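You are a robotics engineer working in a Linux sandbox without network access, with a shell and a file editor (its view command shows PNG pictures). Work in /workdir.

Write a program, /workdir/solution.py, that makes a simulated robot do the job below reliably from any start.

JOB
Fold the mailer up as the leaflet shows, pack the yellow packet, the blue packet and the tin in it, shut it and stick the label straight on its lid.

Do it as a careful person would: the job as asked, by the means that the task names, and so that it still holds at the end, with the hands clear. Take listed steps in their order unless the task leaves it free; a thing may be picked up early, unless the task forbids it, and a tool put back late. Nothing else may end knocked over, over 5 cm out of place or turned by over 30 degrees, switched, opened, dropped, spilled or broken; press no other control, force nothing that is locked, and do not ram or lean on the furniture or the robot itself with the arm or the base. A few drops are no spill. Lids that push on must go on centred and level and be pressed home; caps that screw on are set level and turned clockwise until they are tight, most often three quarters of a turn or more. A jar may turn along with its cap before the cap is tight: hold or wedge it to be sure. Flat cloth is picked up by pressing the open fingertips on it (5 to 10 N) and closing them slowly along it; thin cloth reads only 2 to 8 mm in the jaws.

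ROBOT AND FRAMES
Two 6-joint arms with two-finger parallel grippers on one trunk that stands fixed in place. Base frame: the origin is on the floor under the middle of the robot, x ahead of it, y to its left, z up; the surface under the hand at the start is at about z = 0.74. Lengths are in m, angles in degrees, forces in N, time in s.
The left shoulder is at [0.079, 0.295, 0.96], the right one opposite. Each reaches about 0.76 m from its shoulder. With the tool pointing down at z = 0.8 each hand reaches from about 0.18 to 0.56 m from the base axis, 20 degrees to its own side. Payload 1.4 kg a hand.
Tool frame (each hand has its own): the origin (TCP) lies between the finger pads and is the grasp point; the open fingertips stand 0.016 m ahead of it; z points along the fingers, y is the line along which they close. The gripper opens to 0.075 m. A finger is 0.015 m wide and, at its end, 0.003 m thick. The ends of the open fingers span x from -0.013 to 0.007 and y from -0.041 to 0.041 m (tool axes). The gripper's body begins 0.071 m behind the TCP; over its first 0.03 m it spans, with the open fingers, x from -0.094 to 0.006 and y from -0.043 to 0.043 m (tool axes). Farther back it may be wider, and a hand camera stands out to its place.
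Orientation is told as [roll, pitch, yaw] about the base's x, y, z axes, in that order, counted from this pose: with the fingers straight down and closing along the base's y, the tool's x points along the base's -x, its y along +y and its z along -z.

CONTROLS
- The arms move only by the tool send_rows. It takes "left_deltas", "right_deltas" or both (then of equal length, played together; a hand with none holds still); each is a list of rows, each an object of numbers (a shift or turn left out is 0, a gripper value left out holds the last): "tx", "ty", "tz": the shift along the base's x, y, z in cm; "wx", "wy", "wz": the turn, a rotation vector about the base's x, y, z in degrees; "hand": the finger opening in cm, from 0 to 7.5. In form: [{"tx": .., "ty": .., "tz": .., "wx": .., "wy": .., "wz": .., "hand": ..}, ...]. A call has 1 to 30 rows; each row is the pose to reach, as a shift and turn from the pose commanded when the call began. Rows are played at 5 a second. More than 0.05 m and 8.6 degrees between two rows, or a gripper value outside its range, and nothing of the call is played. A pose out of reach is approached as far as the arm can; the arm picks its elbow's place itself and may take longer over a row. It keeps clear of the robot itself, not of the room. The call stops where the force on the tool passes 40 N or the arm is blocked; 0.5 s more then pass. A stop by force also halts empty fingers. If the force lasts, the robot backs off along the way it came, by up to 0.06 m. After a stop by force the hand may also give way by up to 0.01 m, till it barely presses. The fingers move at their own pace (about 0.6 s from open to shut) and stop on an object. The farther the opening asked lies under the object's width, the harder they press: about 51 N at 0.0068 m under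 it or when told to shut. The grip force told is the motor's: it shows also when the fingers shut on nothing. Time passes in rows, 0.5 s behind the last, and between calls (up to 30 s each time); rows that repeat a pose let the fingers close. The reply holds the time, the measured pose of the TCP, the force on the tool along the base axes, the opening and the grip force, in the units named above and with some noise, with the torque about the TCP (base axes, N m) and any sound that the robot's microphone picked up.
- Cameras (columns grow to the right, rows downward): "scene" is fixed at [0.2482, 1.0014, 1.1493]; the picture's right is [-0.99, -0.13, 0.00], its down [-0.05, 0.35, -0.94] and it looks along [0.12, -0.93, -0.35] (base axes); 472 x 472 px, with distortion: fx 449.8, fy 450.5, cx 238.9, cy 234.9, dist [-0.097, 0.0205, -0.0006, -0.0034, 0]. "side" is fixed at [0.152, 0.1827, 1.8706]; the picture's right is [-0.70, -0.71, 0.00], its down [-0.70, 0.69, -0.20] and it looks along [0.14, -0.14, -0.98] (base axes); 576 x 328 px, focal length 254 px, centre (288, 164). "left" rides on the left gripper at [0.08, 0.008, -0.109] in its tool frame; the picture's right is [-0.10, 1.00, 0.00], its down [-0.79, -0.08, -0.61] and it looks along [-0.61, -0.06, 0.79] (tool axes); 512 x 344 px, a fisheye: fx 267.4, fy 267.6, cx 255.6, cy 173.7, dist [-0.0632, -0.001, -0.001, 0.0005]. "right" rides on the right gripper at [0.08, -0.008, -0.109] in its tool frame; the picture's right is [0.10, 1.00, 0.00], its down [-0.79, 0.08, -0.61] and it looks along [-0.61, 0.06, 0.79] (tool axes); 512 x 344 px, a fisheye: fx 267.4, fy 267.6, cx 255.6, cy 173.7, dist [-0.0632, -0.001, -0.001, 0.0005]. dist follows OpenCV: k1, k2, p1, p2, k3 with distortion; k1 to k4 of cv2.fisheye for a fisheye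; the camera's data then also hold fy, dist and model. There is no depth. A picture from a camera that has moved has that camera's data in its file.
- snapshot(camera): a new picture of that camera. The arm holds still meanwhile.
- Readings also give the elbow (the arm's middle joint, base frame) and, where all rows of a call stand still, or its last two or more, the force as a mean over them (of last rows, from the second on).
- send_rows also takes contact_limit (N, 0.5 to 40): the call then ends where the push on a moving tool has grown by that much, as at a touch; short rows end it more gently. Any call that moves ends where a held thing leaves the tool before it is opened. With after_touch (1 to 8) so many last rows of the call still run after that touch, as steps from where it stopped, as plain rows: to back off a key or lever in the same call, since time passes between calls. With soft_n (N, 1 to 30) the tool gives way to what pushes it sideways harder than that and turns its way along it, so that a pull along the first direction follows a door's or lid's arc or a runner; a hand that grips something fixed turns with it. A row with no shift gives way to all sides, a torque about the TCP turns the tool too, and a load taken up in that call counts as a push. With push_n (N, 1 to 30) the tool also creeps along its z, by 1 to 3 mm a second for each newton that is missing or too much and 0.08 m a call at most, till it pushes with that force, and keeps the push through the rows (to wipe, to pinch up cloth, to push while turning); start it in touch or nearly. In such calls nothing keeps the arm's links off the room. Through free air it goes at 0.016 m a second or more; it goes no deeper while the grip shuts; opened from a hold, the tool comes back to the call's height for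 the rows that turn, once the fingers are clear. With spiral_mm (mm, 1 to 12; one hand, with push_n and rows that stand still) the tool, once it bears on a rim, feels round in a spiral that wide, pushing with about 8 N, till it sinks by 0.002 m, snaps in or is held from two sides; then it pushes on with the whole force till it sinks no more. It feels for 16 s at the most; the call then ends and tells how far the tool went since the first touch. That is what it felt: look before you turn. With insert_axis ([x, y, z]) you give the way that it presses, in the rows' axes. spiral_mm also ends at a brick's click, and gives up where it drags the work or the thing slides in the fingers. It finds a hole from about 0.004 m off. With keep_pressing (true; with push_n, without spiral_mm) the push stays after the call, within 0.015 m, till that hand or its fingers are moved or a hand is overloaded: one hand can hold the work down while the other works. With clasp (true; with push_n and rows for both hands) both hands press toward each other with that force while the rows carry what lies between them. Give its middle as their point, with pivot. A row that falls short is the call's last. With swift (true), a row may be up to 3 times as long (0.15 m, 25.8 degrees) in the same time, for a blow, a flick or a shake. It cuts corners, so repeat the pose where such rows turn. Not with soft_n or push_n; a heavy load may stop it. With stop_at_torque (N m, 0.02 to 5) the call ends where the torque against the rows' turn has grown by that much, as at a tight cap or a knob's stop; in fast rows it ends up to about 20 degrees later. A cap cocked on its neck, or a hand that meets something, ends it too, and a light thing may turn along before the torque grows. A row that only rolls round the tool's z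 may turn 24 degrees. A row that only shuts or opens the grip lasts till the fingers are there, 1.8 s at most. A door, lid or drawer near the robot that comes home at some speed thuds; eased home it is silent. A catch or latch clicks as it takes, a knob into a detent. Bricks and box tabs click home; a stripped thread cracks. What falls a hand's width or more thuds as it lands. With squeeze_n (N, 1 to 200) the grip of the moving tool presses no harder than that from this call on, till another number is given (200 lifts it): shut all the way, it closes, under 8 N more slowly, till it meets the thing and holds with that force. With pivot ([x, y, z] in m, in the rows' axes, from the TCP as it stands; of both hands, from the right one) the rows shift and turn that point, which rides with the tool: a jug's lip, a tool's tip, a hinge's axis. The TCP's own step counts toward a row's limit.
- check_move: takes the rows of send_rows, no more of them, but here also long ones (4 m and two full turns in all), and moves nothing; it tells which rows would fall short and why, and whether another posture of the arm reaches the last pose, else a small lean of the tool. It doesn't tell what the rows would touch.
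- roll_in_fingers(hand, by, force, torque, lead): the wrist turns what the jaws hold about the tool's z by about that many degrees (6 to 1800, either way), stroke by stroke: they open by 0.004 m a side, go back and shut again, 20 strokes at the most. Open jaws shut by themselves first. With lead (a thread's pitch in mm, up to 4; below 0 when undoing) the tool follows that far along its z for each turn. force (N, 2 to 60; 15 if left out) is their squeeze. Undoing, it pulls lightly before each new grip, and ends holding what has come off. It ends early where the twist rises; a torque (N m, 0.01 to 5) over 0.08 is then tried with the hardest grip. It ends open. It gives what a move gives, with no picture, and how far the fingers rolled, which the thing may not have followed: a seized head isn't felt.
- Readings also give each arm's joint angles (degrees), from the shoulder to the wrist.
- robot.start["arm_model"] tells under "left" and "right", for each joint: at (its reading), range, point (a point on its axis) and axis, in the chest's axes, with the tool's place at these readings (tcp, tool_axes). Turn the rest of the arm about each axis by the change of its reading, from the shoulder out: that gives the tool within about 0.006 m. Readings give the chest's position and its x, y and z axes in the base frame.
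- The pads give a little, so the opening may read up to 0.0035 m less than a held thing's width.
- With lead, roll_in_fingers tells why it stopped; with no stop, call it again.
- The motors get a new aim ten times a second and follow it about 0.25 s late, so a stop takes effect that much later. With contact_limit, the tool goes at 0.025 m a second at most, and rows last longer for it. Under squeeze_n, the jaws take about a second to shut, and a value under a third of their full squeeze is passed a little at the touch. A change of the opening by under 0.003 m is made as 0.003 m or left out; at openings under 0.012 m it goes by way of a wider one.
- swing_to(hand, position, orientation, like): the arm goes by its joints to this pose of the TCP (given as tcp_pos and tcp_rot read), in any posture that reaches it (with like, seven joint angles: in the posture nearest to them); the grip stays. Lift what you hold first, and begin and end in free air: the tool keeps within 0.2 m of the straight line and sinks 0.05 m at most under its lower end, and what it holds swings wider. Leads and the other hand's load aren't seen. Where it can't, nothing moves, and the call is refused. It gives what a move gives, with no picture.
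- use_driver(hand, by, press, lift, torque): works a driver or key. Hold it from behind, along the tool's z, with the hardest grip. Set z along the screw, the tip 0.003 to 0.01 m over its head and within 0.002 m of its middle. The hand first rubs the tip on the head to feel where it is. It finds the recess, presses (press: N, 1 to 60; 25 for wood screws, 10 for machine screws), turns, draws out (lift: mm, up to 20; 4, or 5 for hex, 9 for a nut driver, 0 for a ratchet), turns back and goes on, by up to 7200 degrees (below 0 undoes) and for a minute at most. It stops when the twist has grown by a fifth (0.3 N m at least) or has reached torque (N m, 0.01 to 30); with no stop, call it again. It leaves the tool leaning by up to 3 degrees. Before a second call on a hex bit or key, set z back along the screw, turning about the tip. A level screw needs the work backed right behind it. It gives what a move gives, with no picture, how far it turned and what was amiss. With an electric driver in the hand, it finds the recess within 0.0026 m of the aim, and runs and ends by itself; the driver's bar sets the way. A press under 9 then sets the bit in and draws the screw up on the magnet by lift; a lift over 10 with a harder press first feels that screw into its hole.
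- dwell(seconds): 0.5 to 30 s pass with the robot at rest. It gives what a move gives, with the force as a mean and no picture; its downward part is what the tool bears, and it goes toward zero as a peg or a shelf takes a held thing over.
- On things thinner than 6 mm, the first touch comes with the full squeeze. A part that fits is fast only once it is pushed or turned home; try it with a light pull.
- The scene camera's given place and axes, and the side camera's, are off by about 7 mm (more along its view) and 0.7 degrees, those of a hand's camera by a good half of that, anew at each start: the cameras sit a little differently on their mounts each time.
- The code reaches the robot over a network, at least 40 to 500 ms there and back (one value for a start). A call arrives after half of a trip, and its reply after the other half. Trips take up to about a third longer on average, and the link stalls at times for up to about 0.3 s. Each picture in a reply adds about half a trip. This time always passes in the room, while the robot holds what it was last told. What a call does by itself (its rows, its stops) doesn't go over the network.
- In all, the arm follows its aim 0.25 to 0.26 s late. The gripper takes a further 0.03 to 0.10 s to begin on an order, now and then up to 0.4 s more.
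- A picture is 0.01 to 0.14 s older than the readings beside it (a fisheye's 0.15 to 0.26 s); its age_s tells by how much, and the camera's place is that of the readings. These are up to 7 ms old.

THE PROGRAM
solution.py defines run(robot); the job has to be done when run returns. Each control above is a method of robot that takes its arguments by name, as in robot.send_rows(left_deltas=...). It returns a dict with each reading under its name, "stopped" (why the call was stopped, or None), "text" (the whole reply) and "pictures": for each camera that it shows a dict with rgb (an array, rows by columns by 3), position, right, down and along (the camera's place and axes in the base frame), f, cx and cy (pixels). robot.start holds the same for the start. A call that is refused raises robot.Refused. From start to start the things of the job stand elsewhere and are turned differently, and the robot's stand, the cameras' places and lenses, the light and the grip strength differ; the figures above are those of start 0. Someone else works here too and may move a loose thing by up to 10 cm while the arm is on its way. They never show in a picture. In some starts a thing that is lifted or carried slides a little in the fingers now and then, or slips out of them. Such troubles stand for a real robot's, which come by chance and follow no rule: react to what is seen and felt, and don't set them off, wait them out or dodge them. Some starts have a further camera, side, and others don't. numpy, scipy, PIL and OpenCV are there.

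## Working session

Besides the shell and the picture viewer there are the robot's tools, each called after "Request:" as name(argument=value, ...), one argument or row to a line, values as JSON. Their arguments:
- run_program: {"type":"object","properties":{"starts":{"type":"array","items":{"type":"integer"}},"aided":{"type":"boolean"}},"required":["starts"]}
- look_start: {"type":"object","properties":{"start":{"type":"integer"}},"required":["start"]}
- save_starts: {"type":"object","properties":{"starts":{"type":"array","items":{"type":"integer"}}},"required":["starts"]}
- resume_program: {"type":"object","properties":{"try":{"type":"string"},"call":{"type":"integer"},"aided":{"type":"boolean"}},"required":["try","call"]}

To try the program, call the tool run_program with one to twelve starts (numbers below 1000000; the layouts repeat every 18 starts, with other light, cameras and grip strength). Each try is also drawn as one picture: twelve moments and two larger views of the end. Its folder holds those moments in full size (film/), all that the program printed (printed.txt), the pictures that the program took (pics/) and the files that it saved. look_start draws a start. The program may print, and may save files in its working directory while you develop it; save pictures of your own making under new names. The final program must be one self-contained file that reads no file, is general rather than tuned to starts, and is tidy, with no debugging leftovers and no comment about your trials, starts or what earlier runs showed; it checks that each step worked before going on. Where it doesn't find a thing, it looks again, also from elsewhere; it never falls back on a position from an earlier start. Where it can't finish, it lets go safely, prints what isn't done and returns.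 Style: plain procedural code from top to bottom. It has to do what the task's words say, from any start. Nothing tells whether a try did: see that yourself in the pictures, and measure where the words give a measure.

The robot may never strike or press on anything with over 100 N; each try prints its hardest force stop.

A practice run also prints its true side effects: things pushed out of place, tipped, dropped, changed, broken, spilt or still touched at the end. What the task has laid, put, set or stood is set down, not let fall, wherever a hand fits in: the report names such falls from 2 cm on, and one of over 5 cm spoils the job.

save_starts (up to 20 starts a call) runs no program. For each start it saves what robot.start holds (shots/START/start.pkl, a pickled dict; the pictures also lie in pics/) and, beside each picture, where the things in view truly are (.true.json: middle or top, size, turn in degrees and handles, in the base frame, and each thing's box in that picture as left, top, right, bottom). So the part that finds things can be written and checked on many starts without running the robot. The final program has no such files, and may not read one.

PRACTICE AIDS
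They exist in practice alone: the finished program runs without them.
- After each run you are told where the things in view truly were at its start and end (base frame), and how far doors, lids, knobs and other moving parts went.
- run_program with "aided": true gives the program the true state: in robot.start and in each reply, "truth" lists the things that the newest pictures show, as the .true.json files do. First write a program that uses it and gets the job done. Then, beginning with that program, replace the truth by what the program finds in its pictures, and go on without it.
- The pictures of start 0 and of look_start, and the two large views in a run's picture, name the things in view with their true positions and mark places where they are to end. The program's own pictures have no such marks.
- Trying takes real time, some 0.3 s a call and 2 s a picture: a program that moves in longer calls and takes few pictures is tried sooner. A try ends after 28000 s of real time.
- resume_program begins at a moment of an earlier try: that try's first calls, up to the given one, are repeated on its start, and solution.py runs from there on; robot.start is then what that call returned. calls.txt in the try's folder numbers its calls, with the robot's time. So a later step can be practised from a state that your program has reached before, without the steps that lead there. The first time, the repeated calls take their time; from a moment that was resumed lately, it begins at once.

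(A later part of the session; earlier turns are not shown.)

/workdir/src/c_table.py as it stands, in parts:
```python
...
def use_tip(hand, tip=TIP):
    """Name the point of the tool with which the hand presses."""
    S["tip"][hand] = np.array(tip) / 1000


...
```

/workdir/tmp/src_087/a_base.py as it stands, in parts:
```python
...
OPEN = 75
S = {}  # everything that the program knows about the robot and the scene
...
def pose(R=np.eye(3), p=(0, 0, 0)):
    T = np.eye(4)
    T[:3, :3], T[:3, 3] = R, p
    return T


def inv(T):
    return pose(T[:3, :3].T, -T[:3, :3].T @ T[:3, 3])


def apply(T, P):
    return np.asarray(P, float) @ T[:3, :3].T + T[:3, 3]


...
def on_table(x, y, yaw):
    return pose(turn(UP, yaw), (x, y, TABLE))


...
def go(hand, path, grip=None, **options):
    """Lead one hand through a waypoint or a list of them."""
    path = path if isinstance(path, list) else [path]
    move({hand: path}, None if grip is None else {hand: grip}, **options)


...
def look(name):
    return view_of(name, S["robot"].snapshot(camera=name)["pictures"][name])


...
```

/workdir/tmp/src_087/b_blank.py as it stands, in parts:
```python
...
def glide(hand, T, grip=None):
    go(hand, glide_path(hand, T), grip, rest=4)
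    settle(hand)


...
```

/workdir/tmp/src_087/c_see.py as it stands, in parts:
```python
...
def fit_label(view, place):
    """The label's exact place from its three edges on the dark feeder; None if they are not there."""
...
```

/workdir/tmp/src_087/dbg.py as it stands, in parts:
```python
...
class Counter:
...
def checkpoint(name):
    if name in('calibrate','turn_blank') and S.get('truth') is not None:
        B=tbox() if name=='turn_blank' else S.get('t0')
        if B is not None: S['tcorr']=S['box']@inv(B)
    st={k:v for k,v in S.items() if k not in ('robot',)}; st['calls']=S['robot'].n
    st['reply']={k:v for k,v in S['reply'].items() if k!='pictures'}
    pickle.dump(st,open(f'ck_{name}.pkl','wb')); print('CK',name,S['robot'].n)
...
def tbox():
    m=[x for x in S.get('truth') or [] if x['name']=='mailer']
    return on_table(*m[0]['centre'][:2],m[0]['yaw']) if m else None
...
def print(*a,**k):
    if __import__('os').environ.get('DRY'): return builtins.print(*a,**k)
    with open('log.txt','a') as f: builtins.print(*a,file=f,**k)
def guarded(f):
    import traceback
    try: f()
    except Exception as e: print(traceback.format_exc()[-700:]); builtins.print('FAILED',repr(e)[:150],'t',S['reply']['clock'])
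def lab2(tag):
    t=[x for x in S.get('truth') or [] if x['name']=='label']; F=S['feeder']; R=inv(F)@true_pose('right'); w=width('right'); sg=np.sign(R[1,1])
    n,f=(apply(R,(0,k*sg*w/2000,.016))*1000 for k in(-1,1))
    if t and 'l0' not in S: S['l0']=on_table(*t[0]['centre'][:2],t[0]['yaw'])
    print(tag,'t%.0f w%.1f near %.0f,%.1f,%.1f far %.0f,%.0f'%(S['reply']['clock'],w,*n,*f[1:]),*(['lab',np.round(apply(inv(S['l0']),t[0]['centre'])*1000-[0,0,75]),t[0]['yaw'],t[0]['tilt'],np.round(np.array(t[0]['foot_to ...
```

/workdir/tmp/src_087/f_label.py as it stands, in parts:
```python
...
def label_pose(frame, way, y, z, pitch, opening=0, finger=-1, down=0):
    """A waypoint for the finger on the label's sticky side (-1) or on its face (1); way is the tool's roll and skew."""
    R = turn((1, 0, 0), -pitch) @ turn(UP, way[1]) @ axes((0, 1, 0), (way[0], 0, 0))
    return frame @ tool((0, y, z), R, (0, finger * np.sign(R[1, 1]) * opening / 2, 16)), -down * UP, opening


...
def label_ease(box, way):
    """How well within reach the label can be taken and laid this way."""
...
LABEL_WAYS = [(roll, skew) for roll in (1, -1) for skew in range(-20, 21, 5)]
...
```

View /workdir/tmp/a.png

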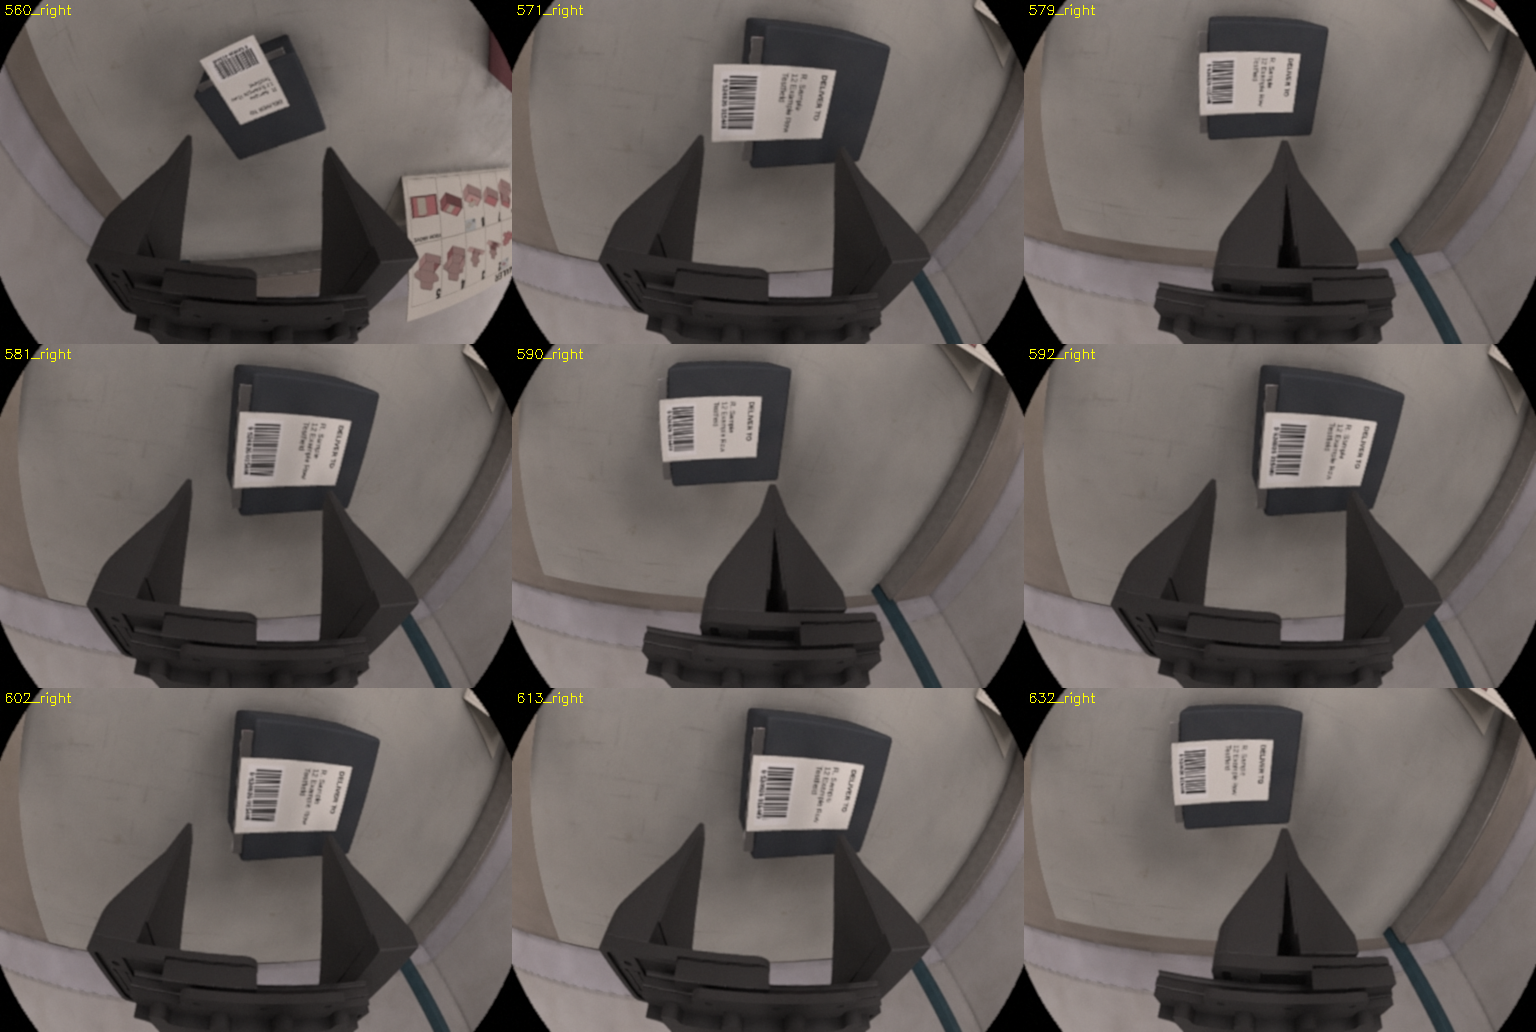

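```bash
cd /workdir
cat tmp/exp_full.py; cat tools/build.py; sed -n 1,58p src/dbg.py | cut -c1-220; grep -n "def search_label" -A22 src/c_table.py;  grep -n "^def at" -B2 -A62 src/b_blank.py src/c_*.py | cut -d- -f3- | cut -c1-140 | head -90
```

```text
def stages():
    for _,f in STEPS[4:]: f()
_run,_start_up=run,start_up
def start_up(robot):
    _start_up(robot); S['truth']=robot.start.get('truth'); S['t0']=tbox()
def run(robot):
    guarded(lambda:_run(Counter(robot)))
    builtins.print([l for l in open('log.txt').read().splitlines() if l.startswith(('Stopped','The mailer'))],'t',S['reply']['clock'])
#!/usr/bin/env python3
"""build.py [ckpt.pkl] : src/[a-z]_*.py + dbg + exp.py -> solution.py"""
import sys,glob,base64,zlib,pickle
s=''.join(open(f).read() for f in sorted(glob.glob('/workdir/src/?_*.py')))+open('/workdir/src/dbg.py').read()
if len(sys.argv)>1:
    b=open(sys.argv[1],'rb').read(); s+=f'\nCKPT={base64.b64encode(zlib.compress(b))!r}\n'; print('resume at call',pickle.loads(b)['calls'])
s+='\n'+open('/workdir/exp.py').read()
open('/workdir/solution.py','w').write(s); compile(s,'solution.py','exec')


import pickle
np.set_printoptions(precision=4, suppress=True, linewidth=200)
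MUTE=[]
def force(hand):
    return np.array(S["reply"].get(hand + "_mean force", S["reply"][hand + "_ft_force"]))
def angles(t=None):
    t=t or S['reply'].get('truth') or []
    t=[x for x in t if not(abs(x.get('now',0)-90)<2.6 and ('wall' in x['name'] or 'ear' in x['name']))]
    m=[x for x in t if x['name']=='mailer']
    return ' '.join(f"{''.join(w[0] for w in x['name'].split()[1:]) if x['name']!='mailer lid' else 'lid'}={x['now']:.0f}" for x in t if abs(x.get('now',0))>2.5 and not any(k in x['name'] for k in MUTE))+(" |%.0f %.0f %.
def sh(h,tag=''):
    pt=S['tip'][h]*1000
    f=lambda T:apply(inv(S['box'])@T,np.array(pt)/1000)*1000
    j=lambda v,n=0:','.join('%.*f'%(n,x) for x in v)
    print(tag,h[0],'t%.0f'%S['reply']['clock'],j(f(true_pose(h))),'e',j(f(true_pose(h))-f(S['aim'][h])),'F',j(force(h)@S['box'][:3,:3]),'w%.1f'%width(h),angles())
def dump():
    print('STATE',repr({k:{h:np.round(S[k][h],6).tolist() for h in HANDS} for k in ('offset','mount','slack','sent','aim')}|{'box':np.round(S['box'],6).tolist()}))
import base64, zlib
class Counter:
    def __init__(s,r,n=0): s.r=r; s.n=n; s.start=r.start; s.Refused=r.Refused
    def __getattr__(s,k):
        f=getattr(s.r,k)
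        def g(**kw):
            s.n+=1; o=f(**kw)
            for l in o.get('text','').splitlines():
                if l and not l.startswith(('left_','right_','clock','chest','truth','right joints','left joints','stops so far','taken','picture','scene','left:','right:')): print('!!',l[:170])
            if 'truth' in o: S['truth']=o['truth']; S['truths']=S.get('truths',[])[-3:]+[o['truth']]
            return o
        return g
def checkpoint(name):
    if name in('calibrate','turn_blank') and S.get('truth') is not None:
        B=tbox() if name=='turn_blank' else S.get('t0')
        if B is not None: S['tcorr']=S['box']@inv(B)
    st={k:v for k,v in S.items() if k not in ('robot',)}; st['calls']=S['robot'].n
    st['reply']={k:v for k,v in S['reply'].items() if k!='pictures'}
    pickle.dump(st,open(f'ck_{name}.pkl','wb')); print('CK',name,S['robot'].n)
def restore(robot):
    S.clear(); S.update(pickle.loads(zlib.decompress(base64.b64decode(CKPT)))); S['robot']=Counter(robot,S['calls'])
    S.setdefault('clicks',0); S.setdefault('halted',set()); S.setdefault('grip',{h:float(np.clip(round(width(h)),0,75)) for h in HANDS}); S.setdefault('push',{h:np.zeros(3) for h in HANDS}); S.setdefault('tip',{h:np.arra

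def FB(*f): return S['box'][:3,:3]@np.array(f,float)
def tip(h): return apply(inv(S['box'])@true_pose(h),S['tip'][h])*1000
def tbox():
    m=[x for x in S.get('truth') or [] if x['name']=='mailer']
    return on_table(*m[0]['centre'][:2],m[0]['yaw']) if m else None
def sync():
    if 'tcorr' not in S: S['tcorr']=S['box']@inv(tbox())
    if tbox() is not None: S['box']=S['tcorr']@tbox()
def ang(n): return [x['now'] for x in S.get('truth') or [] if x['name']=='mailer '+n]
def fest(h):
    """force at the tip from the joints' deflection, box frame"""
    q=ik(h,read_pose(h))[0]; qc=ik(h,S['sent'][h])[0]; J=jacobian(h,q,apply(read_pose(h),S['tip'][h]))[:,:3]
    w=1/(LAG*STIFFNESS); return np.linalg.lstsq(J*w[:,None],(qc-q)*STIFFNESS*w,rcond=None)[0]@S['box'][:3,:3]
def both(paths,grips=None,**o): return move({h:joint_path(h,S['aim'][h],T) for h,T in paths.items()},grips,**o)
def A(): return angles().split('|')[0]
def cen(n):
67:def search_label():
68-    """Look for the label where it last was, then all over the table's right part."""
69-    near = [S["feeder"][:2, 3]] if S["feeder"][2, 3] else []
70-    for x, y in near + RIGHT_LOOKOUTS:
71-        place = find_label(overlook("right", np.array([x, y, TABLE + LABEL_HEIGHT]), 0.28))
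72-        if place is not None:
73-            S["feeder"] = place
74-            dbg_place("label", place)  #DBG
75-            return
76-    raise Failed("the label was not found")
77-
78-
79-def good_grasp(place, tilt):
80-    """The left tool astride a good that lies at this place, tilted along its length."""
81-    return place @ tool((0, 0, 3.5 + 6 * sind(tilt)), lean(0, tilt))
82-
83-
84-def can_grasp(place, tilt):
85-    grasp = good_grasp(place, tilt)
86-    return all(can_reach("left", T, 10) for T in (grasp, shifted(grasp, UP * 0.04), backed(grasp, 100)))
87-
88-
89-def way_to_grasp(place, tilts=(18, 22, 26)):


src/c_table.py:8:def at(point, R, tip=TIP):
    """The tool's pose with its tip at a point of the mailer's frame."""
    return S["box"] @ tool(point, R, tip)


def pushing(x, y, z):
    """A force or a shift along the mailer's axes."""
    return S["box"][:3, :3] @ np.array([x, y, z], float)


def use_tip(hand, tip=TIP):
    """Name the point of the tool with which the hand presses."""
    S["tip"][hand] = np.array(tip) / 1000


def tip_place(hand):
    return apply(inv(S["box"]) @ true_pose(hand), S["tip"][hand]) * 1000


def is_resisted(hand):
    """Whether something bears the hand's push; in free air the soft arm runs ahead of its aim."""
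    ahead = apply(true_pose(hand), S["tip"][hand]) - apply(S["aim"][hand], S["tip"][hand])
    print("#DBG ahead %.1f" % (ahead @ unit(S["push"][hand]) * 1000))
    return ahead @ unit(S["push"][hand]) < 0.0085


def travel(hand, T, grip=None, **options):
    """To a pose by the joints."""
    go(hand, joint_path(hand, S["aim"][hand], T), grip, **options)


def backed(T, distance):
    return shifted(T, -T[:3, 2] * distance / 1000)


def draw_back(hand, distance):
    """Along the tool's own axis."""
    go(hand, [S["aim"][hand], backed(S["aim"][hand], distance)], rest=0)


# ---------------------------------------------------------------- handling the goods

GOOD_RIM = dense(np.array([(1, 1), (-1, 1), (-1, -1), (1, -1)]) * GOOD[:2] / 2)
LEFT_LOOKOUTS = [(0.45, 0.33), (0.6, 0.35), (0.45, 0.48), (0.32, 0.35), (0.52, 0.2), (0.68, 0.28), (0.62, 0.48),
                 (0.38, 0.18)]
RIGHT_LOOKOUTS = [(0.42, -0.33), (0.3, -0.33), (0.53, -0.33), (0.42, -0.2), (0.42, -0.46), (0.6, -0.42), (0.56, -0.2)]


def search_goods(names):
    """Look for these goods where they last were, then all over the table's left part."""
    missing = set(names)
    near = [S["goods"][name][:2, 3] for name in names if name in S["goods"]]
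    for x, y in near + LEFT_LOOKOUTS:
        missing -= note_goods(overlook("left", np.array([x, y, TABLE]), 0.32))
        if not missing:
            return
    raise Failed("no picture shows the " + " or the ".join(sorted(missing)))


def search_label():
    """Look for the label where it last was, then all over the table's right part."""
    near = [S["feeder"][:2, 3]] if S["feeder"][2, 3] else []
    for x, y in near + RIGHT_LOOKOUTS:
```

```bash
cd /workdir; cat > exp.py <<'E'
def draw_label_out(place, way, by):
    def tip(y, z, down=0):
        return label_pose(place, way, y, z, 76, 0, -1, down)
    go("right", [tip(53, 45), tip(53, 8)], step=0.012, rest=0)
    go("right", [tip(53, 0), tip(53, 0, 1.5)], step=0.003)
    look('right'); lab2('behind')
    for y in np.linspace(53,45-by,4)[1:]:
        go("right", tip(y, 0, 1.5), step=0.002)
        look('right'); lab2('pushed')
    go("right", [tip(45 - by, 0), tip(45 - by, 45)], step=0.008)
def hover(way):
    use_tip("right"); place=S['feeder']
    go("right", label_pose(place, way, -51, 45, 76, OPEN))
    view = look("right"); lab2('hover')
    fits = [fit_label(view, place @ pose(p=(0, y, 0))) for y in (0, 0.015, 0.03)]
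    return next((fit for fit in fits if fit is not None), None)
def trial(way,new,dy):
    place=hover(way)
    back=apply(inv(S['feeder']),place[:3,3])[1]*1000
    if back>8:
        draw_label_out(place,way,back); place=hover(way)
    print('TRIAL',new,dy)
    def near(y, z, opening=OPEN): return label_pose(place, way, y+dy, z, 76, opening)
    go("right", [near(-51, 30), near(-51, -13)], step=0.008)
    go("right", [near(-41, -13), near(-39, -3)], step=0.002)
    go("right", [near(-36, 2.5), near(-32.5, 7), near(-29,10.5), near(-26.5,12.5)] if new else [near(-36, 2), near(-32.5, 6)], step=0.0015)
    look("right"); lab2("hooked")
    closing = [near(-28.5, 12.5, 69), near(-28, 13, 34), near(-27, 13, 20)] if new else [near(-29.5, 9, 55), near(-27, 10, 34), near(-26, 10, 20)]
    go("right", closing, step=0.001, rest=4, squeeze_n=8)
    look("right"); lab2("closing")
    go("right", [near(-32, 10), near(-40,3), near(-53, 0), near(-53, 45)], step=0.005,squeeze_n=200)
def trials():
    S['box']=on_table(.43,max(S['feeder'][1,3]+.21,-.06),-82)
    way = max(LABEL_WAYS, key=lambda way: label_ease(S["box"], way))
    glide("right", label_pose(S['feeder'], way, -51, 45, 76, OPEN)[0], OPEN)
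    for new,dy in ((1,0),(1,3),(1,-3),(1,5),(0,0),(0,3),(0,5),(1,0)): trial(way,new,dy)
    hover(way)
_run,_start_up=run,start_up
def start_up(robot):
    _start_up(robot); S['truth']=robot.start.get('truth'); S['t0']=tbox()
def body(robot):
    start_up(robot)
    for f in (calibrate,set_out): f(); checkpoint(f.__name__)
    if S['feeder'][1,3]>-0.21:
        for f in (clear_goods,turn_blank,fold_long_walls): f(); checkpoint(f.__name__)
    else: trials()
def run(robot):
    guarded(lambda:body(Counter(robot)))
E
python3 tools/build.py
```

```text
(no output)
```

Request:
run_program(
  starts=[243,238,208,250],
  aided=true,
)

```text
start 243: the program ran to its end; ended at 498 s after 318 calls; force stops 2, the hardest at 50 N; side effects: refill front is still touched; refill flap is still touched; picture: runs/088_start243/film.png
truly, at the start (base frame, m): mailer middle [0.433, 0.127, 0.741], turned 149.0 degrees; packet middle [0.364, 0.468, 0.748], turned 77.0 degrees; mailer inside top [0.431, 0.124, 0.743], turned 149.0 degrees; packet middle [0.577, 0.328, 0.748], turned 157.0 degrees; tin middle [0.524, 0.553, 0.748], turned 32.0 degrees; label middle [0.372, -0.199, 0.815], turned -118.0 degrees; mailer right lid wing middle [0.25, 0.029, 0.741], turned to -0.0 degrees (shut 90.0, open 0.0); mailer right inner wall middle [0.256, 0.233, 0.741], turned to -0.0 degrees (shut 90.0, open 0.0); mailer right wall top middle [0.289, 0.213, 0.741], turned to -0.0 degrees (shut 90.0, open 0.0); mailer lid middle [0.341, -0.027, 0.741], turned to -0.0 degrees (shut 90.0, open 0.0); mailer right back ear middle [0.292, 0.108, 0.741], turned to -0.0 degrees (shut 90.0, open 0.0); mailer right outer wall middle [0.324, 0.193, 0.741], turned to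 -0.0 degrees (shut 90.0, open 0.0); mailer right front ear middle [0.383, 0.261, 0.741], turned to -0.0 degrees (shut 90.0, open 0.0); mailer back wall middle [0.386, 0.049, 0.741], turned to -0.0 degrees (shut 90.0, open 0.0); mailer tuck flap middle [0.297, -0.1, 0.741], turned to -0.0 degrees (shut 90.0, open 0.0); mailer left lid wing middle [0.432, -0.081, 0.741], turned to 0.0 degrees (shut 90.0, open 0.0)
truly, at the end (base frame, m): mailer middle [0.433, 0.239, 0.765], turned 10.0 degrees; packet middle [0.351, 0.585, 0.748], turned 72.0 degrees; mailer inside top [0.433, 0.242, 0.768], turned 10.0 degrees; packet middle [0.558, 0.502, 0.748], turned -165.0 degrees; tin middle [0.524, 0.554, 0.748], turned 32.0 degrees; label middle [0.372, -0.199, 0.815], turned -118.0 degrees; mailer tuck flap middle [0.405, 0.42, 0.948], turned to -15.0 degrees (shut 90.0, open 0.0); mailer front wall middle [0.447, 0.155, 0.743], turned to 22.7 degrees (shut 90.0, open 0.0); mailer lid middle [0.413, 0.364, 0.885], turned to 2.6 degrees (shut 90.0, open 0.0); mailer left front ear middle [0.337, 0.136, 0.745], turned to 0.1 degrees (shut 90.0, open 0.0); mailer right front ear middle [0.557, 0.175, 0.742], turned to 1.4 degrees (shut 90.0, open 0.0); mailer left lid wing middle [0.309, 0.345, 0.887], turned to 0.5 degrees (shut 90.0, open 0.0); mailer right lid wing middle [0.519, 0.382, 0.883], turned to 0.9 degrees (shut 90.0, open 0.0); mailer left outer wall middle [0.307, 0.217, 0.767], turned to 0.0 degrees (shut 90.0, open 0.0); mailer right outer wall middle [0.559, 0.261, 0.763], turned to 1.6 degrees (shut 90.0, open 0.0); mailer back wall middle [0.421, 0.311, 0.814], turned to 28.3 degrees (shut 90.0, open 0.0)
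truly, parts that move: mailer right lid wing turns from 90 (shut) to 0 (open) degrees: -0 at the start, -0 to 1.1 on the way, 0.9 at the end; mailer right inner wall turns from 90 (shut) to 0 (open) degrees: -0 at the start, -0 to -0 on the way, 0 at the end; mailer right wall top turns from 90 (shut) to 0 (open) degrees: -0 at the start, -0 to 0.3 on the way, 0.3 at the end; mailer lid turns from 90 (shut) to 0 (open) degrees: -0 at the start, -9.1 to 2.6 on the way, 2.6 at the end; mailer right back ear turns from 90 (shut) to 0 (open) degrees: -0 at the start, -0.1 to 0.6 on the way, 0.2 at the end; mailer right outer wall turns from 90 (shut) to 0 (open) degrees: -0 at the start, -0.1 to 1.7 on the way, 1.6 at the end; mailer right front ear turns from 90 (shut) to 0 (open) degrees: -0 at the start, -0 to 1.4 on the way, 1.4 at the end; mailer back wall turns from 90 (shut) to 0 (open) degrees: -0 at the start, -1.4 to 55.6 on the way, 28.3 at the end
FAILED Failed('an arm cannot go on: its way is out of reach') t 498.4

start 238: the program ran to its end; ended at 316 s after 126 calls; force stops 0; side effects: none; picture: runs/088_start238/film.png
truly, at the start (base frame, m): mailer middle [0.357, -0.086, 0.741], turned -80.0 degrees; packet middle [0.362, 0.326, 0.748], turned -72.0 degrees; mailer inside top [0.361, -0.085, 0.743], turned -80.0 degrees; packet middle [0.589, 0.208, 0.748], turned -60.0 degrees; tin middle [0.663, 0.328, 0.748], turned -164.0 degrees; label middle [0.453, -0.413, 0.815], turned -76.0 degrees; mailer left inner wall middle [0.321, 0.118, 0.741], turned to 0.0 degrees (shut 90.0, open 0.0); mailer left wall top middle [0.328, 0.079, 0.741], turned to 0.0 degrees (shut 90.0, open 0.0); mailer front wall middle [0.268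, -0.101, 0.741], turned to -0.0 degrees (shut 90.0, open 0.0); mailer left outer wall middle [0.335, 0.04, 0.741], turned to -0.0 degrees (shut 90.0, open 0.0); mailer right front ear middle [0.289, -0.211, 0.741], turned to -0.0 degrees (shut 90.0, open 0.0); mailer right outer wall middle [0.379, -0.211, 0.741], turned to -0.0 degrees (shut 90.0, open 0.0); mailer left back ear middle [0.426, 0.04, 0.741], turned to 0.0 degrees (shut 90.0, open 0.0); mailer back wall middle [0.447, -0.07, 0.741], turned to -0.0 degrees (shut 90.0, open 0.0); mailer right wall top middle [0.386, -0.25, 0.741], turned to 0.0 degrees (shut 90.0, open 0.0); mailer left front ear middle [0.25, 0.009, 0.741], turned to -0.0 degrees (shut 90.0, open 0.0)
truly, at the end (base frame, m): mailer middle [0.357, -0.086, 0.741], turned -80.0 degrees; packet middle [0.362, 0.326, 0.748], turned -72.0 degrees; mailer inside top [0.361, -0.085, 0.743], turned -80.0 degrees; packet middle [0.589, 0.208, 0.748], turned -60.0 degrees; tin middle [0.663, 0.328, 0.748], turned -164.0 degrees; label middle [0.453, -0.413, 0.815], turned -76.0 degrees; label feeder middle [0.49, -0.403, 0.777], turned -76.0 degrees; mailer right inner wall middle [0.393, -0.289, 0.741], turned to 0.0 degrees (shut 90.0, open 0.0); mailer right wall top middle [0.386, -0.25, 0.741], turned to 0.0 degrees (shut 90.0, open 0.0); mailer right outer wall middle [0.379, -0.211, 0.741], turned to -0.0 degrees (shut 90.0, open 0.0); mailer right back ear middle [0.464, -0.18, 0.741], turned to 0.0 degrees (shut 90.0, open 0.0); mailer right front ear middle [0.289, -0.211, 0.741], turned to -0.0 degrees (shut 90.0, open 0.0); mailer left inner wall middle [0.321, 0.118, 0.741], turned to 0.0 degrees (shut 90.0, open 0.0); mailer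 right lid wing middle [0.552, -0.16, 0.741], turned to 0.0 degrees (shut 90.0, open 0.0); mailer left wall top middle [0.328, 0.079, 0.741], turned to 0.0 degrees (shut 90.0, open 0.0); mailer left lid wing middle [0.515, 0.05, 0.741], turned to 0.0 degrees (shut 90.0, open 0.0)
truly, parts that move: mailer left inner wall turns from 90 (shut) to 0 (open) degrees: 0 at the start, 0 to 0 on the way, 0 at the end; mailer left wall top turns from 90 (shut) to 0 (open) degrees: 0 at the start, 0 to 0 on the way, 0 at the end; mailer front wall turns from 90 (shut) to 0 (open) degrees: -0 at the start, -0 to -0 on the way, -0 at the end; mailer left outer wall turns from 90 (shut) to 0 (open) degrees: -0 at the start, -0 to -0 on the way, -0 at the end; mailer right front ear turns from 90 (shut) to 0 (open) degrees: -0 at the start, -0 to -0 on the way, -0 at the end; mailer right outer wall turns from 90 (shut) to 0 (open) degrees: -0 at the start, -0 to -0 on the way, -0 at the end; mailer left back ear turns from 90 (shut) to 0 (open) degrees: 0 at the start, 0 to 0 on the way, 0 at the end; mailer back wall turns from 90 (shut) to 0 (open) degrees: -0 at the start, -0 to -0 on the way, -0 at the end

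start 208: the program ran to its end; ended at 240 s after 102 calls; force stops 0; side effects: rm label is still touched; picture: runs/088_start208/film.png
truly, at the start (base frame, m): mailer middle [0.318, 0.043, 0.741], turned -89.0 degrees; packet middle [0.545, 0.334, 0.748], turned -162.0 degrees; mailer inside top [0.322, 0.043, 0.743], turned -89.0 degrees; packet middle [0.43, 0.455, 0.748], turned -149.0 degrees; tin middle [0.568, 0.236, 0.748], turned 177.0 degrees; label middle [0.268, -0.288, 0.815], turned -102.0 degrees; mailer front wall middle [0.228, 0.041, 0.741], turned to -0.0 degrees (shut 90.0, open 0.0); mailer right front ear middle [0.23, -0.07, 0.741], turned to -0.0 degrees (shut 90.0, open 0.0); mailer left inner wall middle [0.315, 0.249, 0.741], turned to 0.0 degrees (shut 90.0, open 0.0); mailer right outer wall middle [0.32, -0.085, 0.741], turned to -0.0 degrees (shut 90.0, open 0.0); mailer left wall top middle [0.315, 0.21, 0.741], turned to 0.0 degrees (shut 90.0, open 0.0); mailer right wall top middle [0.32, -0.125, 0.741], turned to 0.0 degrees (shut 90.0, open 0.0); mailer left outer wall middle [0.316, 0.17, 0.741], turned to -0.0 degrees (shut 90.0, open 0.0); mailer right back ear middle [0.409, -0.067, 0.741], turned to 0.0 degrees (shut 90.0, open 0.0); mailer back wall middle [0.408, 0.044, 0.741], turned to -0.0 degrees (shut 90.0, open 0.0); mailer right inner wall middle [0.321, -0.164, 0.741], turned to 0.0 degrees (shut 90.0, open 0.0)
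truly, at the end (base frame, m): mailer middle [0.318, 0.043, 0.741], turned -89.0 degrees; packet middle [0.545, 0.334, 0.748], turned -162.0 degrees; mailer inside top [0.322, 0.043, 0.743], turned -89.0 degrees; packet middle [0.43, 0.455, 0.748], turned -149.0 degrees; tin middle [0.568, 0.236, 0.748], turned 177.0 degrees; label middle [0.247, -0.285, 0.845], turned -102.0 degrees; label feeder middle [0.305, -0.296, 0.777], turned -102.0 degrees; mailer right inner wall middle [0.321, -0.164, 0.741], turned to 0.0 degrees (shut 90.0, open 0.0); mailer left inner wall middle [0.315, 0.249, 0.741], turned to 0.0 degrees (shut 90.0, open 0.0); mailer right wall top middle [0.32, -0.125, 0.741], turned to 0.0 degrees (shut 90.0, open 0.0); mailer left wall top middle [0.315, 0.21, 0.741], turned to 0.0 degrees (shut 90.0, open 0.0); mailer left back ear middle [0.405, 0.156, 0.741], turned to 0.0 degrees (shut 90.0, open 0.0); mailer left outer wall middle [0.316, 0.17, 0.741], turned to -0.0 degrees (shut 90.0, open 0.0); mailer right outer wall middle [0.32, -0.085, 0.741], turned to -0.0 degrees (shut 90.0, open 0.0); mailer left lid wing middle [0.495, 0.152, 0.741], turned to 0.0 degrees (shut 90.0, open 0.0); mailer right front ear middle [0.23, -0.07, 0.741], turned to -0.0 degrees (shut 90.0, open 0.0)
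truly, parts that move: mailer front wall turns from 90 (shut) to 0 (open) degrees: -0 at the start, -0 to -0 on the way, -0 at the end; mailer right front ear turns from 90 (shut) to 0 (open) degrees: -0 at the start, -0 to -0 on the way, -0 at the end; mailer left inner wall turns from 90 (shut) to 0 (open) degrees: 0 at the start, 0 to 0 on the way, 0 at the end; mailer right outer wall turns from 90 (shut) to 0 (open) degrees: -0 at the start, -0 to -0 on the way, -0 at the end; mailer left wall top turns from 90 (shut) to 0 (open) degrees: 0 at the start, 0 to 0 on the way, 0 at the end; mailer right wall top turns from 90 (shut) to 0 (open) degrees: 0 at the start, 0 to 0 on the way, 0 at the end; mailer left outer wall turns from 90 (shut) to 0 (open) degrees: -0 at the start, -0 to -0 on the way, -0 at the end; mailer right back ear turns from 90 (shut) to 0 (open) degrees: 0 at the start, 0 to 0 on the way, 0 at the end
FAILED TypeError("'NoneType' object is not subscriptable") t 240.1

start 250: the program ran to its end; ended at 480 s after 205 calls; force stops 0; side effects: none; picture: runs/088_start250/film.png
truly, at the start (base frame, m): mailer middle [0.341, 0.116, 0.741], turned -55.0 degrees; packet middle [0.309, 0.427, 0.748], turned 106.0 degrees; mailer inside top [0.345, 0.118, 0.743], turned -55.0 degrees; packet middle [0.395, 0.484, 0.748], turned -99.0 degrees; tin middle [0.527, 0.416, 0.748], turned 35.0 degrees; label middle [0.425, -0.234, 0.815], turned -127.0 degrees; mailer right front ear middle [0.331, -0.027, 0.741], turned to -0.0 degrees (shut 90.0, open 0.0); mailer front wall middle [0.267, 0.065, 0.741], turned to -0.0 degrees (shut 90.0, open 0.0); mailer right outer wall middle [0.414, 0.011, 0.741], turned to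 -0.0 degrees (shut 90.0, open 0.0); mailer right wall top middle [0.436, -0.022, 0.741], turned to 0.0 degrees (shut 90.0, open 0.0); mailer left front ear middle [0.205, 0.157, 0.741], turned to -0.0 degrees (shut 90.0, open 0.0); mailer right inner wall middle [0.459, -0.054, 0.741], turned to 0.0 degrees (shut 90.0, open 0.0); mailer right back ear middle [0.478, 0.075, 0.741], turned to 0.0 degrees (shut 90.0, open 0.0); mailer back wall middle [0.416, 0.167, 0.741], turned to -0.0 degrees (shut 90.0, open 0.0); mailer left outer wall middle [0.269, 0.221, 0.741], turned to -0.0 degrees (shut 90.0, open 0.0); mailer left wall top middle [0.246, 0.254, 0.741], turned to 0.0 degrees (shut 90.0, open 0.0)
truly, at the end (base frame, m): mailer middle [0.341, 0.116, 0.741], turned -55.0 degrees; packet middle [0.309, 0.427, 0.748], turned 106.0 degrees; mailer inside top [0.345, 0.118, 0.743], turned -55.0 degrees; packet middle [0.395, 0.484, 0.748], turned -99.0 degrees; tin middle [0.527, 0.416, 0.748], turned 35.0 degrees; label middle [0.44, -0.253, 0.815], turned -134.0 degrees; label feeder middle [0.455, -0.257, 0.777], turned -127.0 degrees; mailer left inner wall middle [0.224, 0.286, 0.741], turned to 0.0 degrees (shut 90.0, open 0.0); mailer left back ear middle [0.351, 0.258, 0.741], turned to 0.0 degrees (shut 90.0, open 0.0); mailer left wall top middle [0.246, 0.254, 0.741], turned to 0.0 degrees (shut 90.0, open 0.0); mailer right inner wall middle [0.459, -0.054, 0.741], turned to 0.0 degrees (shut 90.0, open 0.0); mailer left outer wall middle [0.269, 0.221, 0.741], turned to -0.0 degrees (shut 90.0, open 0.0); mailer left lid wing middle [0.428, 0.305, 0.741], turned to 0.0 degrees (shut 90.0, open 0.0); mailer right wall top middle [0.436, -0.022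, 0.741], turned to 0.0 degrees (shut 90.0, open 0.0); mailer right front ear middle [0.331, -0.027, 0.741], turned to -0.0 degrees (shut 90.0, open 0.0); mailer right outer wall middle [0.414, 0.011, 0.741], turned to -0.0 degrees (shut 90.0, open 0.0)
truly, parts that move: mailer right front ear turns from 90 (shut) to 0 (open) degrees: -0 at the start, -0 to -0 on the way, -0 at the end; mailer front wall turns from 90 (shut) to 0 (open) degrees: -0 at the start, -0 to -0 on the way, -0 at the end; mailer right outer wall turns from 90 (shut) to 0 (open) degrees: -0 at the start, -0 to -0 on the way, -0 at the end; mailer right wall top turns from 90 (shut) to 0 (open) degrees: 0 at the start, 0 to 0 on the way, 0 at the end; mailer left front ear turns from 90 (shut) to 0 (open) degrees: -0 at the start, -0 to -0 on the way, -0 at the end; mailer right inner wall turns from 90 (shut) to 0 (open) degrees: 0 at the start, 0 to 0 on the way, 0 at the end; mailer right back ear turns from 90 (shut) to 0 (open) degrees: 0 at the start, 0 to 0 on the way, 0 at the end; mailer back wall turns from 90 (shut) to 0 (open) degrees: -0 at the start, -0 to -0 on the way, -0 at the end
```

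```bash
cd /workdir; grep -v "^see\|^LOC" runs/088_start243/log.txt | cut -c1-170 | tail -75
```

```text
done r t446 -11,-12,6 e -1,-3,-21 F 0,0,3 w0.0 fw=4 |435 231 743 9 t2
#DBG unchanged? 0.2662337662337662 0.25
CK front 276
against l t456 0,282,7 e 0,-15,1 F 1,1,0 w40.0  |435 230 742 8 t1
swung l t461 -8,261,17 e -8,-21,-1 F 1,0,-1 w40.0  |435 230 742 9 t1
against l t469 -0,296,4 e -0,-1,0 F 2,6,2 w40.3  |435 229 742 9 t1
swung l t473 -0,295,16 e -0,-1,-0 F 2,5,-0 w40.3 fw=3 |435 228 744 9 t3
LIMIT left -0 [-45.  55.  61.  89.  43. -33.]
up l t482 8,-29,220 e 8,-1,15 F 1,3,5 w41.6 fw=54 lid=-9 tf=-62 bw=56 |438 204 785 9 t54
LIMIT left -13 [-39.  43.  56. 101.  41. -26.]
!! left hand out of reach, approached as far as the arm can: row 7 (row 7: joint 4 at its end (1 is at the shoulder); short by 0.009 m and 0.0 degrees)
#DBG stop ['left'] row 7 (row 7: joint 4 at its end (1 is at the shoulder); short by 0.009 m and 0.0 degrees)
LIMIT left -13 [-39.  43.  56. 101.  41. -26.]
!! left hand out of reach, approached as far as the arm can: row 1 (row 1: joint 4 at its end (1 is at the shoulder); short by 0.02 m and 1.0 degrees)
#DBG stop ['left'] row 1 (row 1: joint 4 at its end (1 is at the shoulder); short by 0.02 m and 1.0 degrees)
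LIMIT left -13 [-39.  43.  56. 101.  41. -26.]
!! left hand out of reach, approached as far as the arm can: row 1 (row 1: joint 4 at its end (1 is at the shoulder); short by 0.019 m and 1.0 degrees)
#DBG stop ['left'] row 1 (row 1: joint 4 at its end (1 is at the shoulder); short by 0.019 m and 1.0 degrees)
LIMIT left -13 [-39.  43.  56. 101.  41. -26.]
!! left hand out of reach, approached as far as the arm can: row 1 (row 1: joint 4 at its end (1 is at the shoulder); short by 0.018 m and 1.0 degrees)
#DBG stop ['left'] row 1 (row 1: joint 4 at its end (1 is at the shoulder); short by 0.018 m and 1.0 degrees)
LIMIT left -13 [-39.  43.  56. 101.  41. -26.]
!! left hand out of reach, approached as far as the arm can: row 1 (row 1: joint 4 at its end (1 is at the shoulder); short by 0.018 m and 1.0 degrees)
#DBG stop ['left'] row 1 (row 1: joint 4 at its end (1 is at the shoulder); short by 0.018 m and 1.0 degrees)
LIMIT left -13 [-39.  43.  56. 101.  41. -26.]
!! left hand out of reach, approached as far as the arm can: row 1 (row 1: joint 4 at its end (1 is at the shoulder); short by 0.018 m and 1.0 degrees)
#DBG stop ['left'] row 1 (row 1: joint 4 at its end (1 is at the shoulder); short by 0.018 m and 1.0 degrees)
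LIMIT left -13 [-39.  43.  56. 101.  41. -26.]
!! left hand out of reach, approached as far as the arm can: row 1 (row 1: joint 4 at its end (1 is at the shoulder); short by 0.017 m and 1.0 degrees)
#DBG stop ['left'] row 1 (row 1: joint 4 at its end (1 is at the shoulder); short by 0.017 m and 1.0 degrees)
LIMIT left -13 [-39.  43.  56. 101.  41. -26.]
!! left hand out of reach, approached as far as the arm can: row 1 (row 1: joint 4 at its end (1 is at the shoulder); short by 0.032 m and 1.0 degrees)
#DBG stop ['left'] row 1 (row 1: joint 4 at its end (1 is at the shoulder); short by 0.032 m and 1.0 degrees)
off l t489 -2,167,216 e 0,0,0 F -0,0,-0 w38.6 tf=-22 fw=28 bw=29 |433 238 767 9 t28
#DBG unchanged? 0.15272727272727274 0.1415929203539823
LIMIT left -19 [-46.  61.  37. 107.  50. -36.]
!! left hand out of reach, approached as far as the arm can: row 1 (row 1: joint 4 at its end (1 is at the shoulder); short by 0.023 m and 1.0 degrees)
#DBG stop ['left'] row 1 (row 1: joint 4 at its end (1 is at the shoulder); short by 0.023 m and 1.0 degrees)
LIMIT left -19 [-46.  61.  37. 107.  50. -36.]
!! left hand out of reach, approached as far as the arm can: row 1 (row 1: joint 4 at its end (1 is at the shoulder); short by 0.019 m and 2.0 degrees)
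#DBG stop ['left'] row 1 (row 1: joint 4 at its end (1 is at the shoulder); short by 0.019 m and 2.0 degrees)
LIMIT left -19 [-46.  61.  37. 107.  50. -36.]
!! left hand out of reach, approached as far as the arm can: row 1 (row 1: joint 4 at its end (1 is at the shoulder); short by 0.02 m and 2.0 degrees)
#DBG stop ['left'] row 1 (row 1: joint 4 at its end (1 is at the shoulder); short by 0.02 m and 2.0 degrees)
LIMIT left -19 [-46.  61.  37. 107.  50. -36.]
!! left hand out of reach, approached as far as the arm can: row 1 (row 1: joint 4 at its end (1 is at the shoulder); short by 0.019 m and 2.0 degrees)
#DBG stop ['left'] row 1 (row 1: joint 4 at its end (1 is at the shoulder); short by 0.019 m and 2.0 degrees)
LIMIT left -19 [-46.  61.  37. 107.  50. -36.]
!! left hand out of reach, approached as far as the arm can: row 1 (row 1: joint 4 at its end (1 is at the shoulder); short by 0.015 m and 2.0 degrees)
#DBG stop ['left'] row 1 (row 1: joint 4 at its end (1 is at the shoulder); short by 0.015 m and 2.0 degrees)
LIMIT left -19 [-46.  61.  37. 107.  50. -36.]
!! left hand out of reach, approached as far as the arm can: row 1 (row 1: joint 4 at its end (1 is at the shoulder); short by 0.032 m and 3.0 degrees)
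#DBG stop ['left'] row 1 (row 1: joint 4 at its end (1 is at the shoulder); short by 0.032 m and 3.0 degrees)
LIMIT left -19 [-46.  61.  37. 107.  50. -36.]
!! left hand out of reach, approached as far as the arm can: row 1 (row 1: joint 4 at its end (1 is at the shoulder); short by 0.029 m and 2.0 degrees)
#DBG stop ['left'] row 1 (row 1: joint 4 at its end (1 is at the shoulder); short by 0.029 m and 2.0 degrees)
LIMIT left -19 [-46.  61.  37. 107.  50. -36.]
!! left hand out of reach, approached as far as the arm can: row 1 (row 1: joint 4 at its end (1 is at the shoulder); short by 0.027 m and 2.0 degrees)
#DBG stop ['left'] row 1 (row 1: joint 4 at its end (1 is at the shoulder); short by 0.027 m and 2.0 degrees)
LIMIT left -19 [-46.  61.  37. 107.  50. -36.]
!! left hand out of reach, approached as far as the arm can: row 1 (row 1: joint 4 at its end (1 is at the shoulder); short by 0.027 m and 2.0 degrees)
#DBG stop ['left'] row 1 (row 1: joint 4 at its end (1 is at the shoulder); short by 0.027 m and 2.0 degrees)
else {hand: grip}, **options)
    ~~~~^^^^^^^^^^^^^^^^^^^^^^^^^^^^^^^^^^^^^^^^^^^^^^^^^^^^^^^^^^^^^^^^^
  File "solution.py", line 346, in move
    return move(resting | remaining, grips, step, twist, rest, patience, **options)
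  File "solution.py", line 346, in move
    return move(resting | remaining, grips, step, twist, rest, patience, **options)
  File "solution.py", line 346, in move
    return move(resting | remaining, grips, step, twist, rest, patience, **options)
  [Previous line repeated 5 more times]
  File "solution.py", line 343, in move
    raise Failed("an arm cannot go on: " + (stop or "its way is out of reach"))
<run_path>.Failed: an arm cannot go on: its way is out of reach
```

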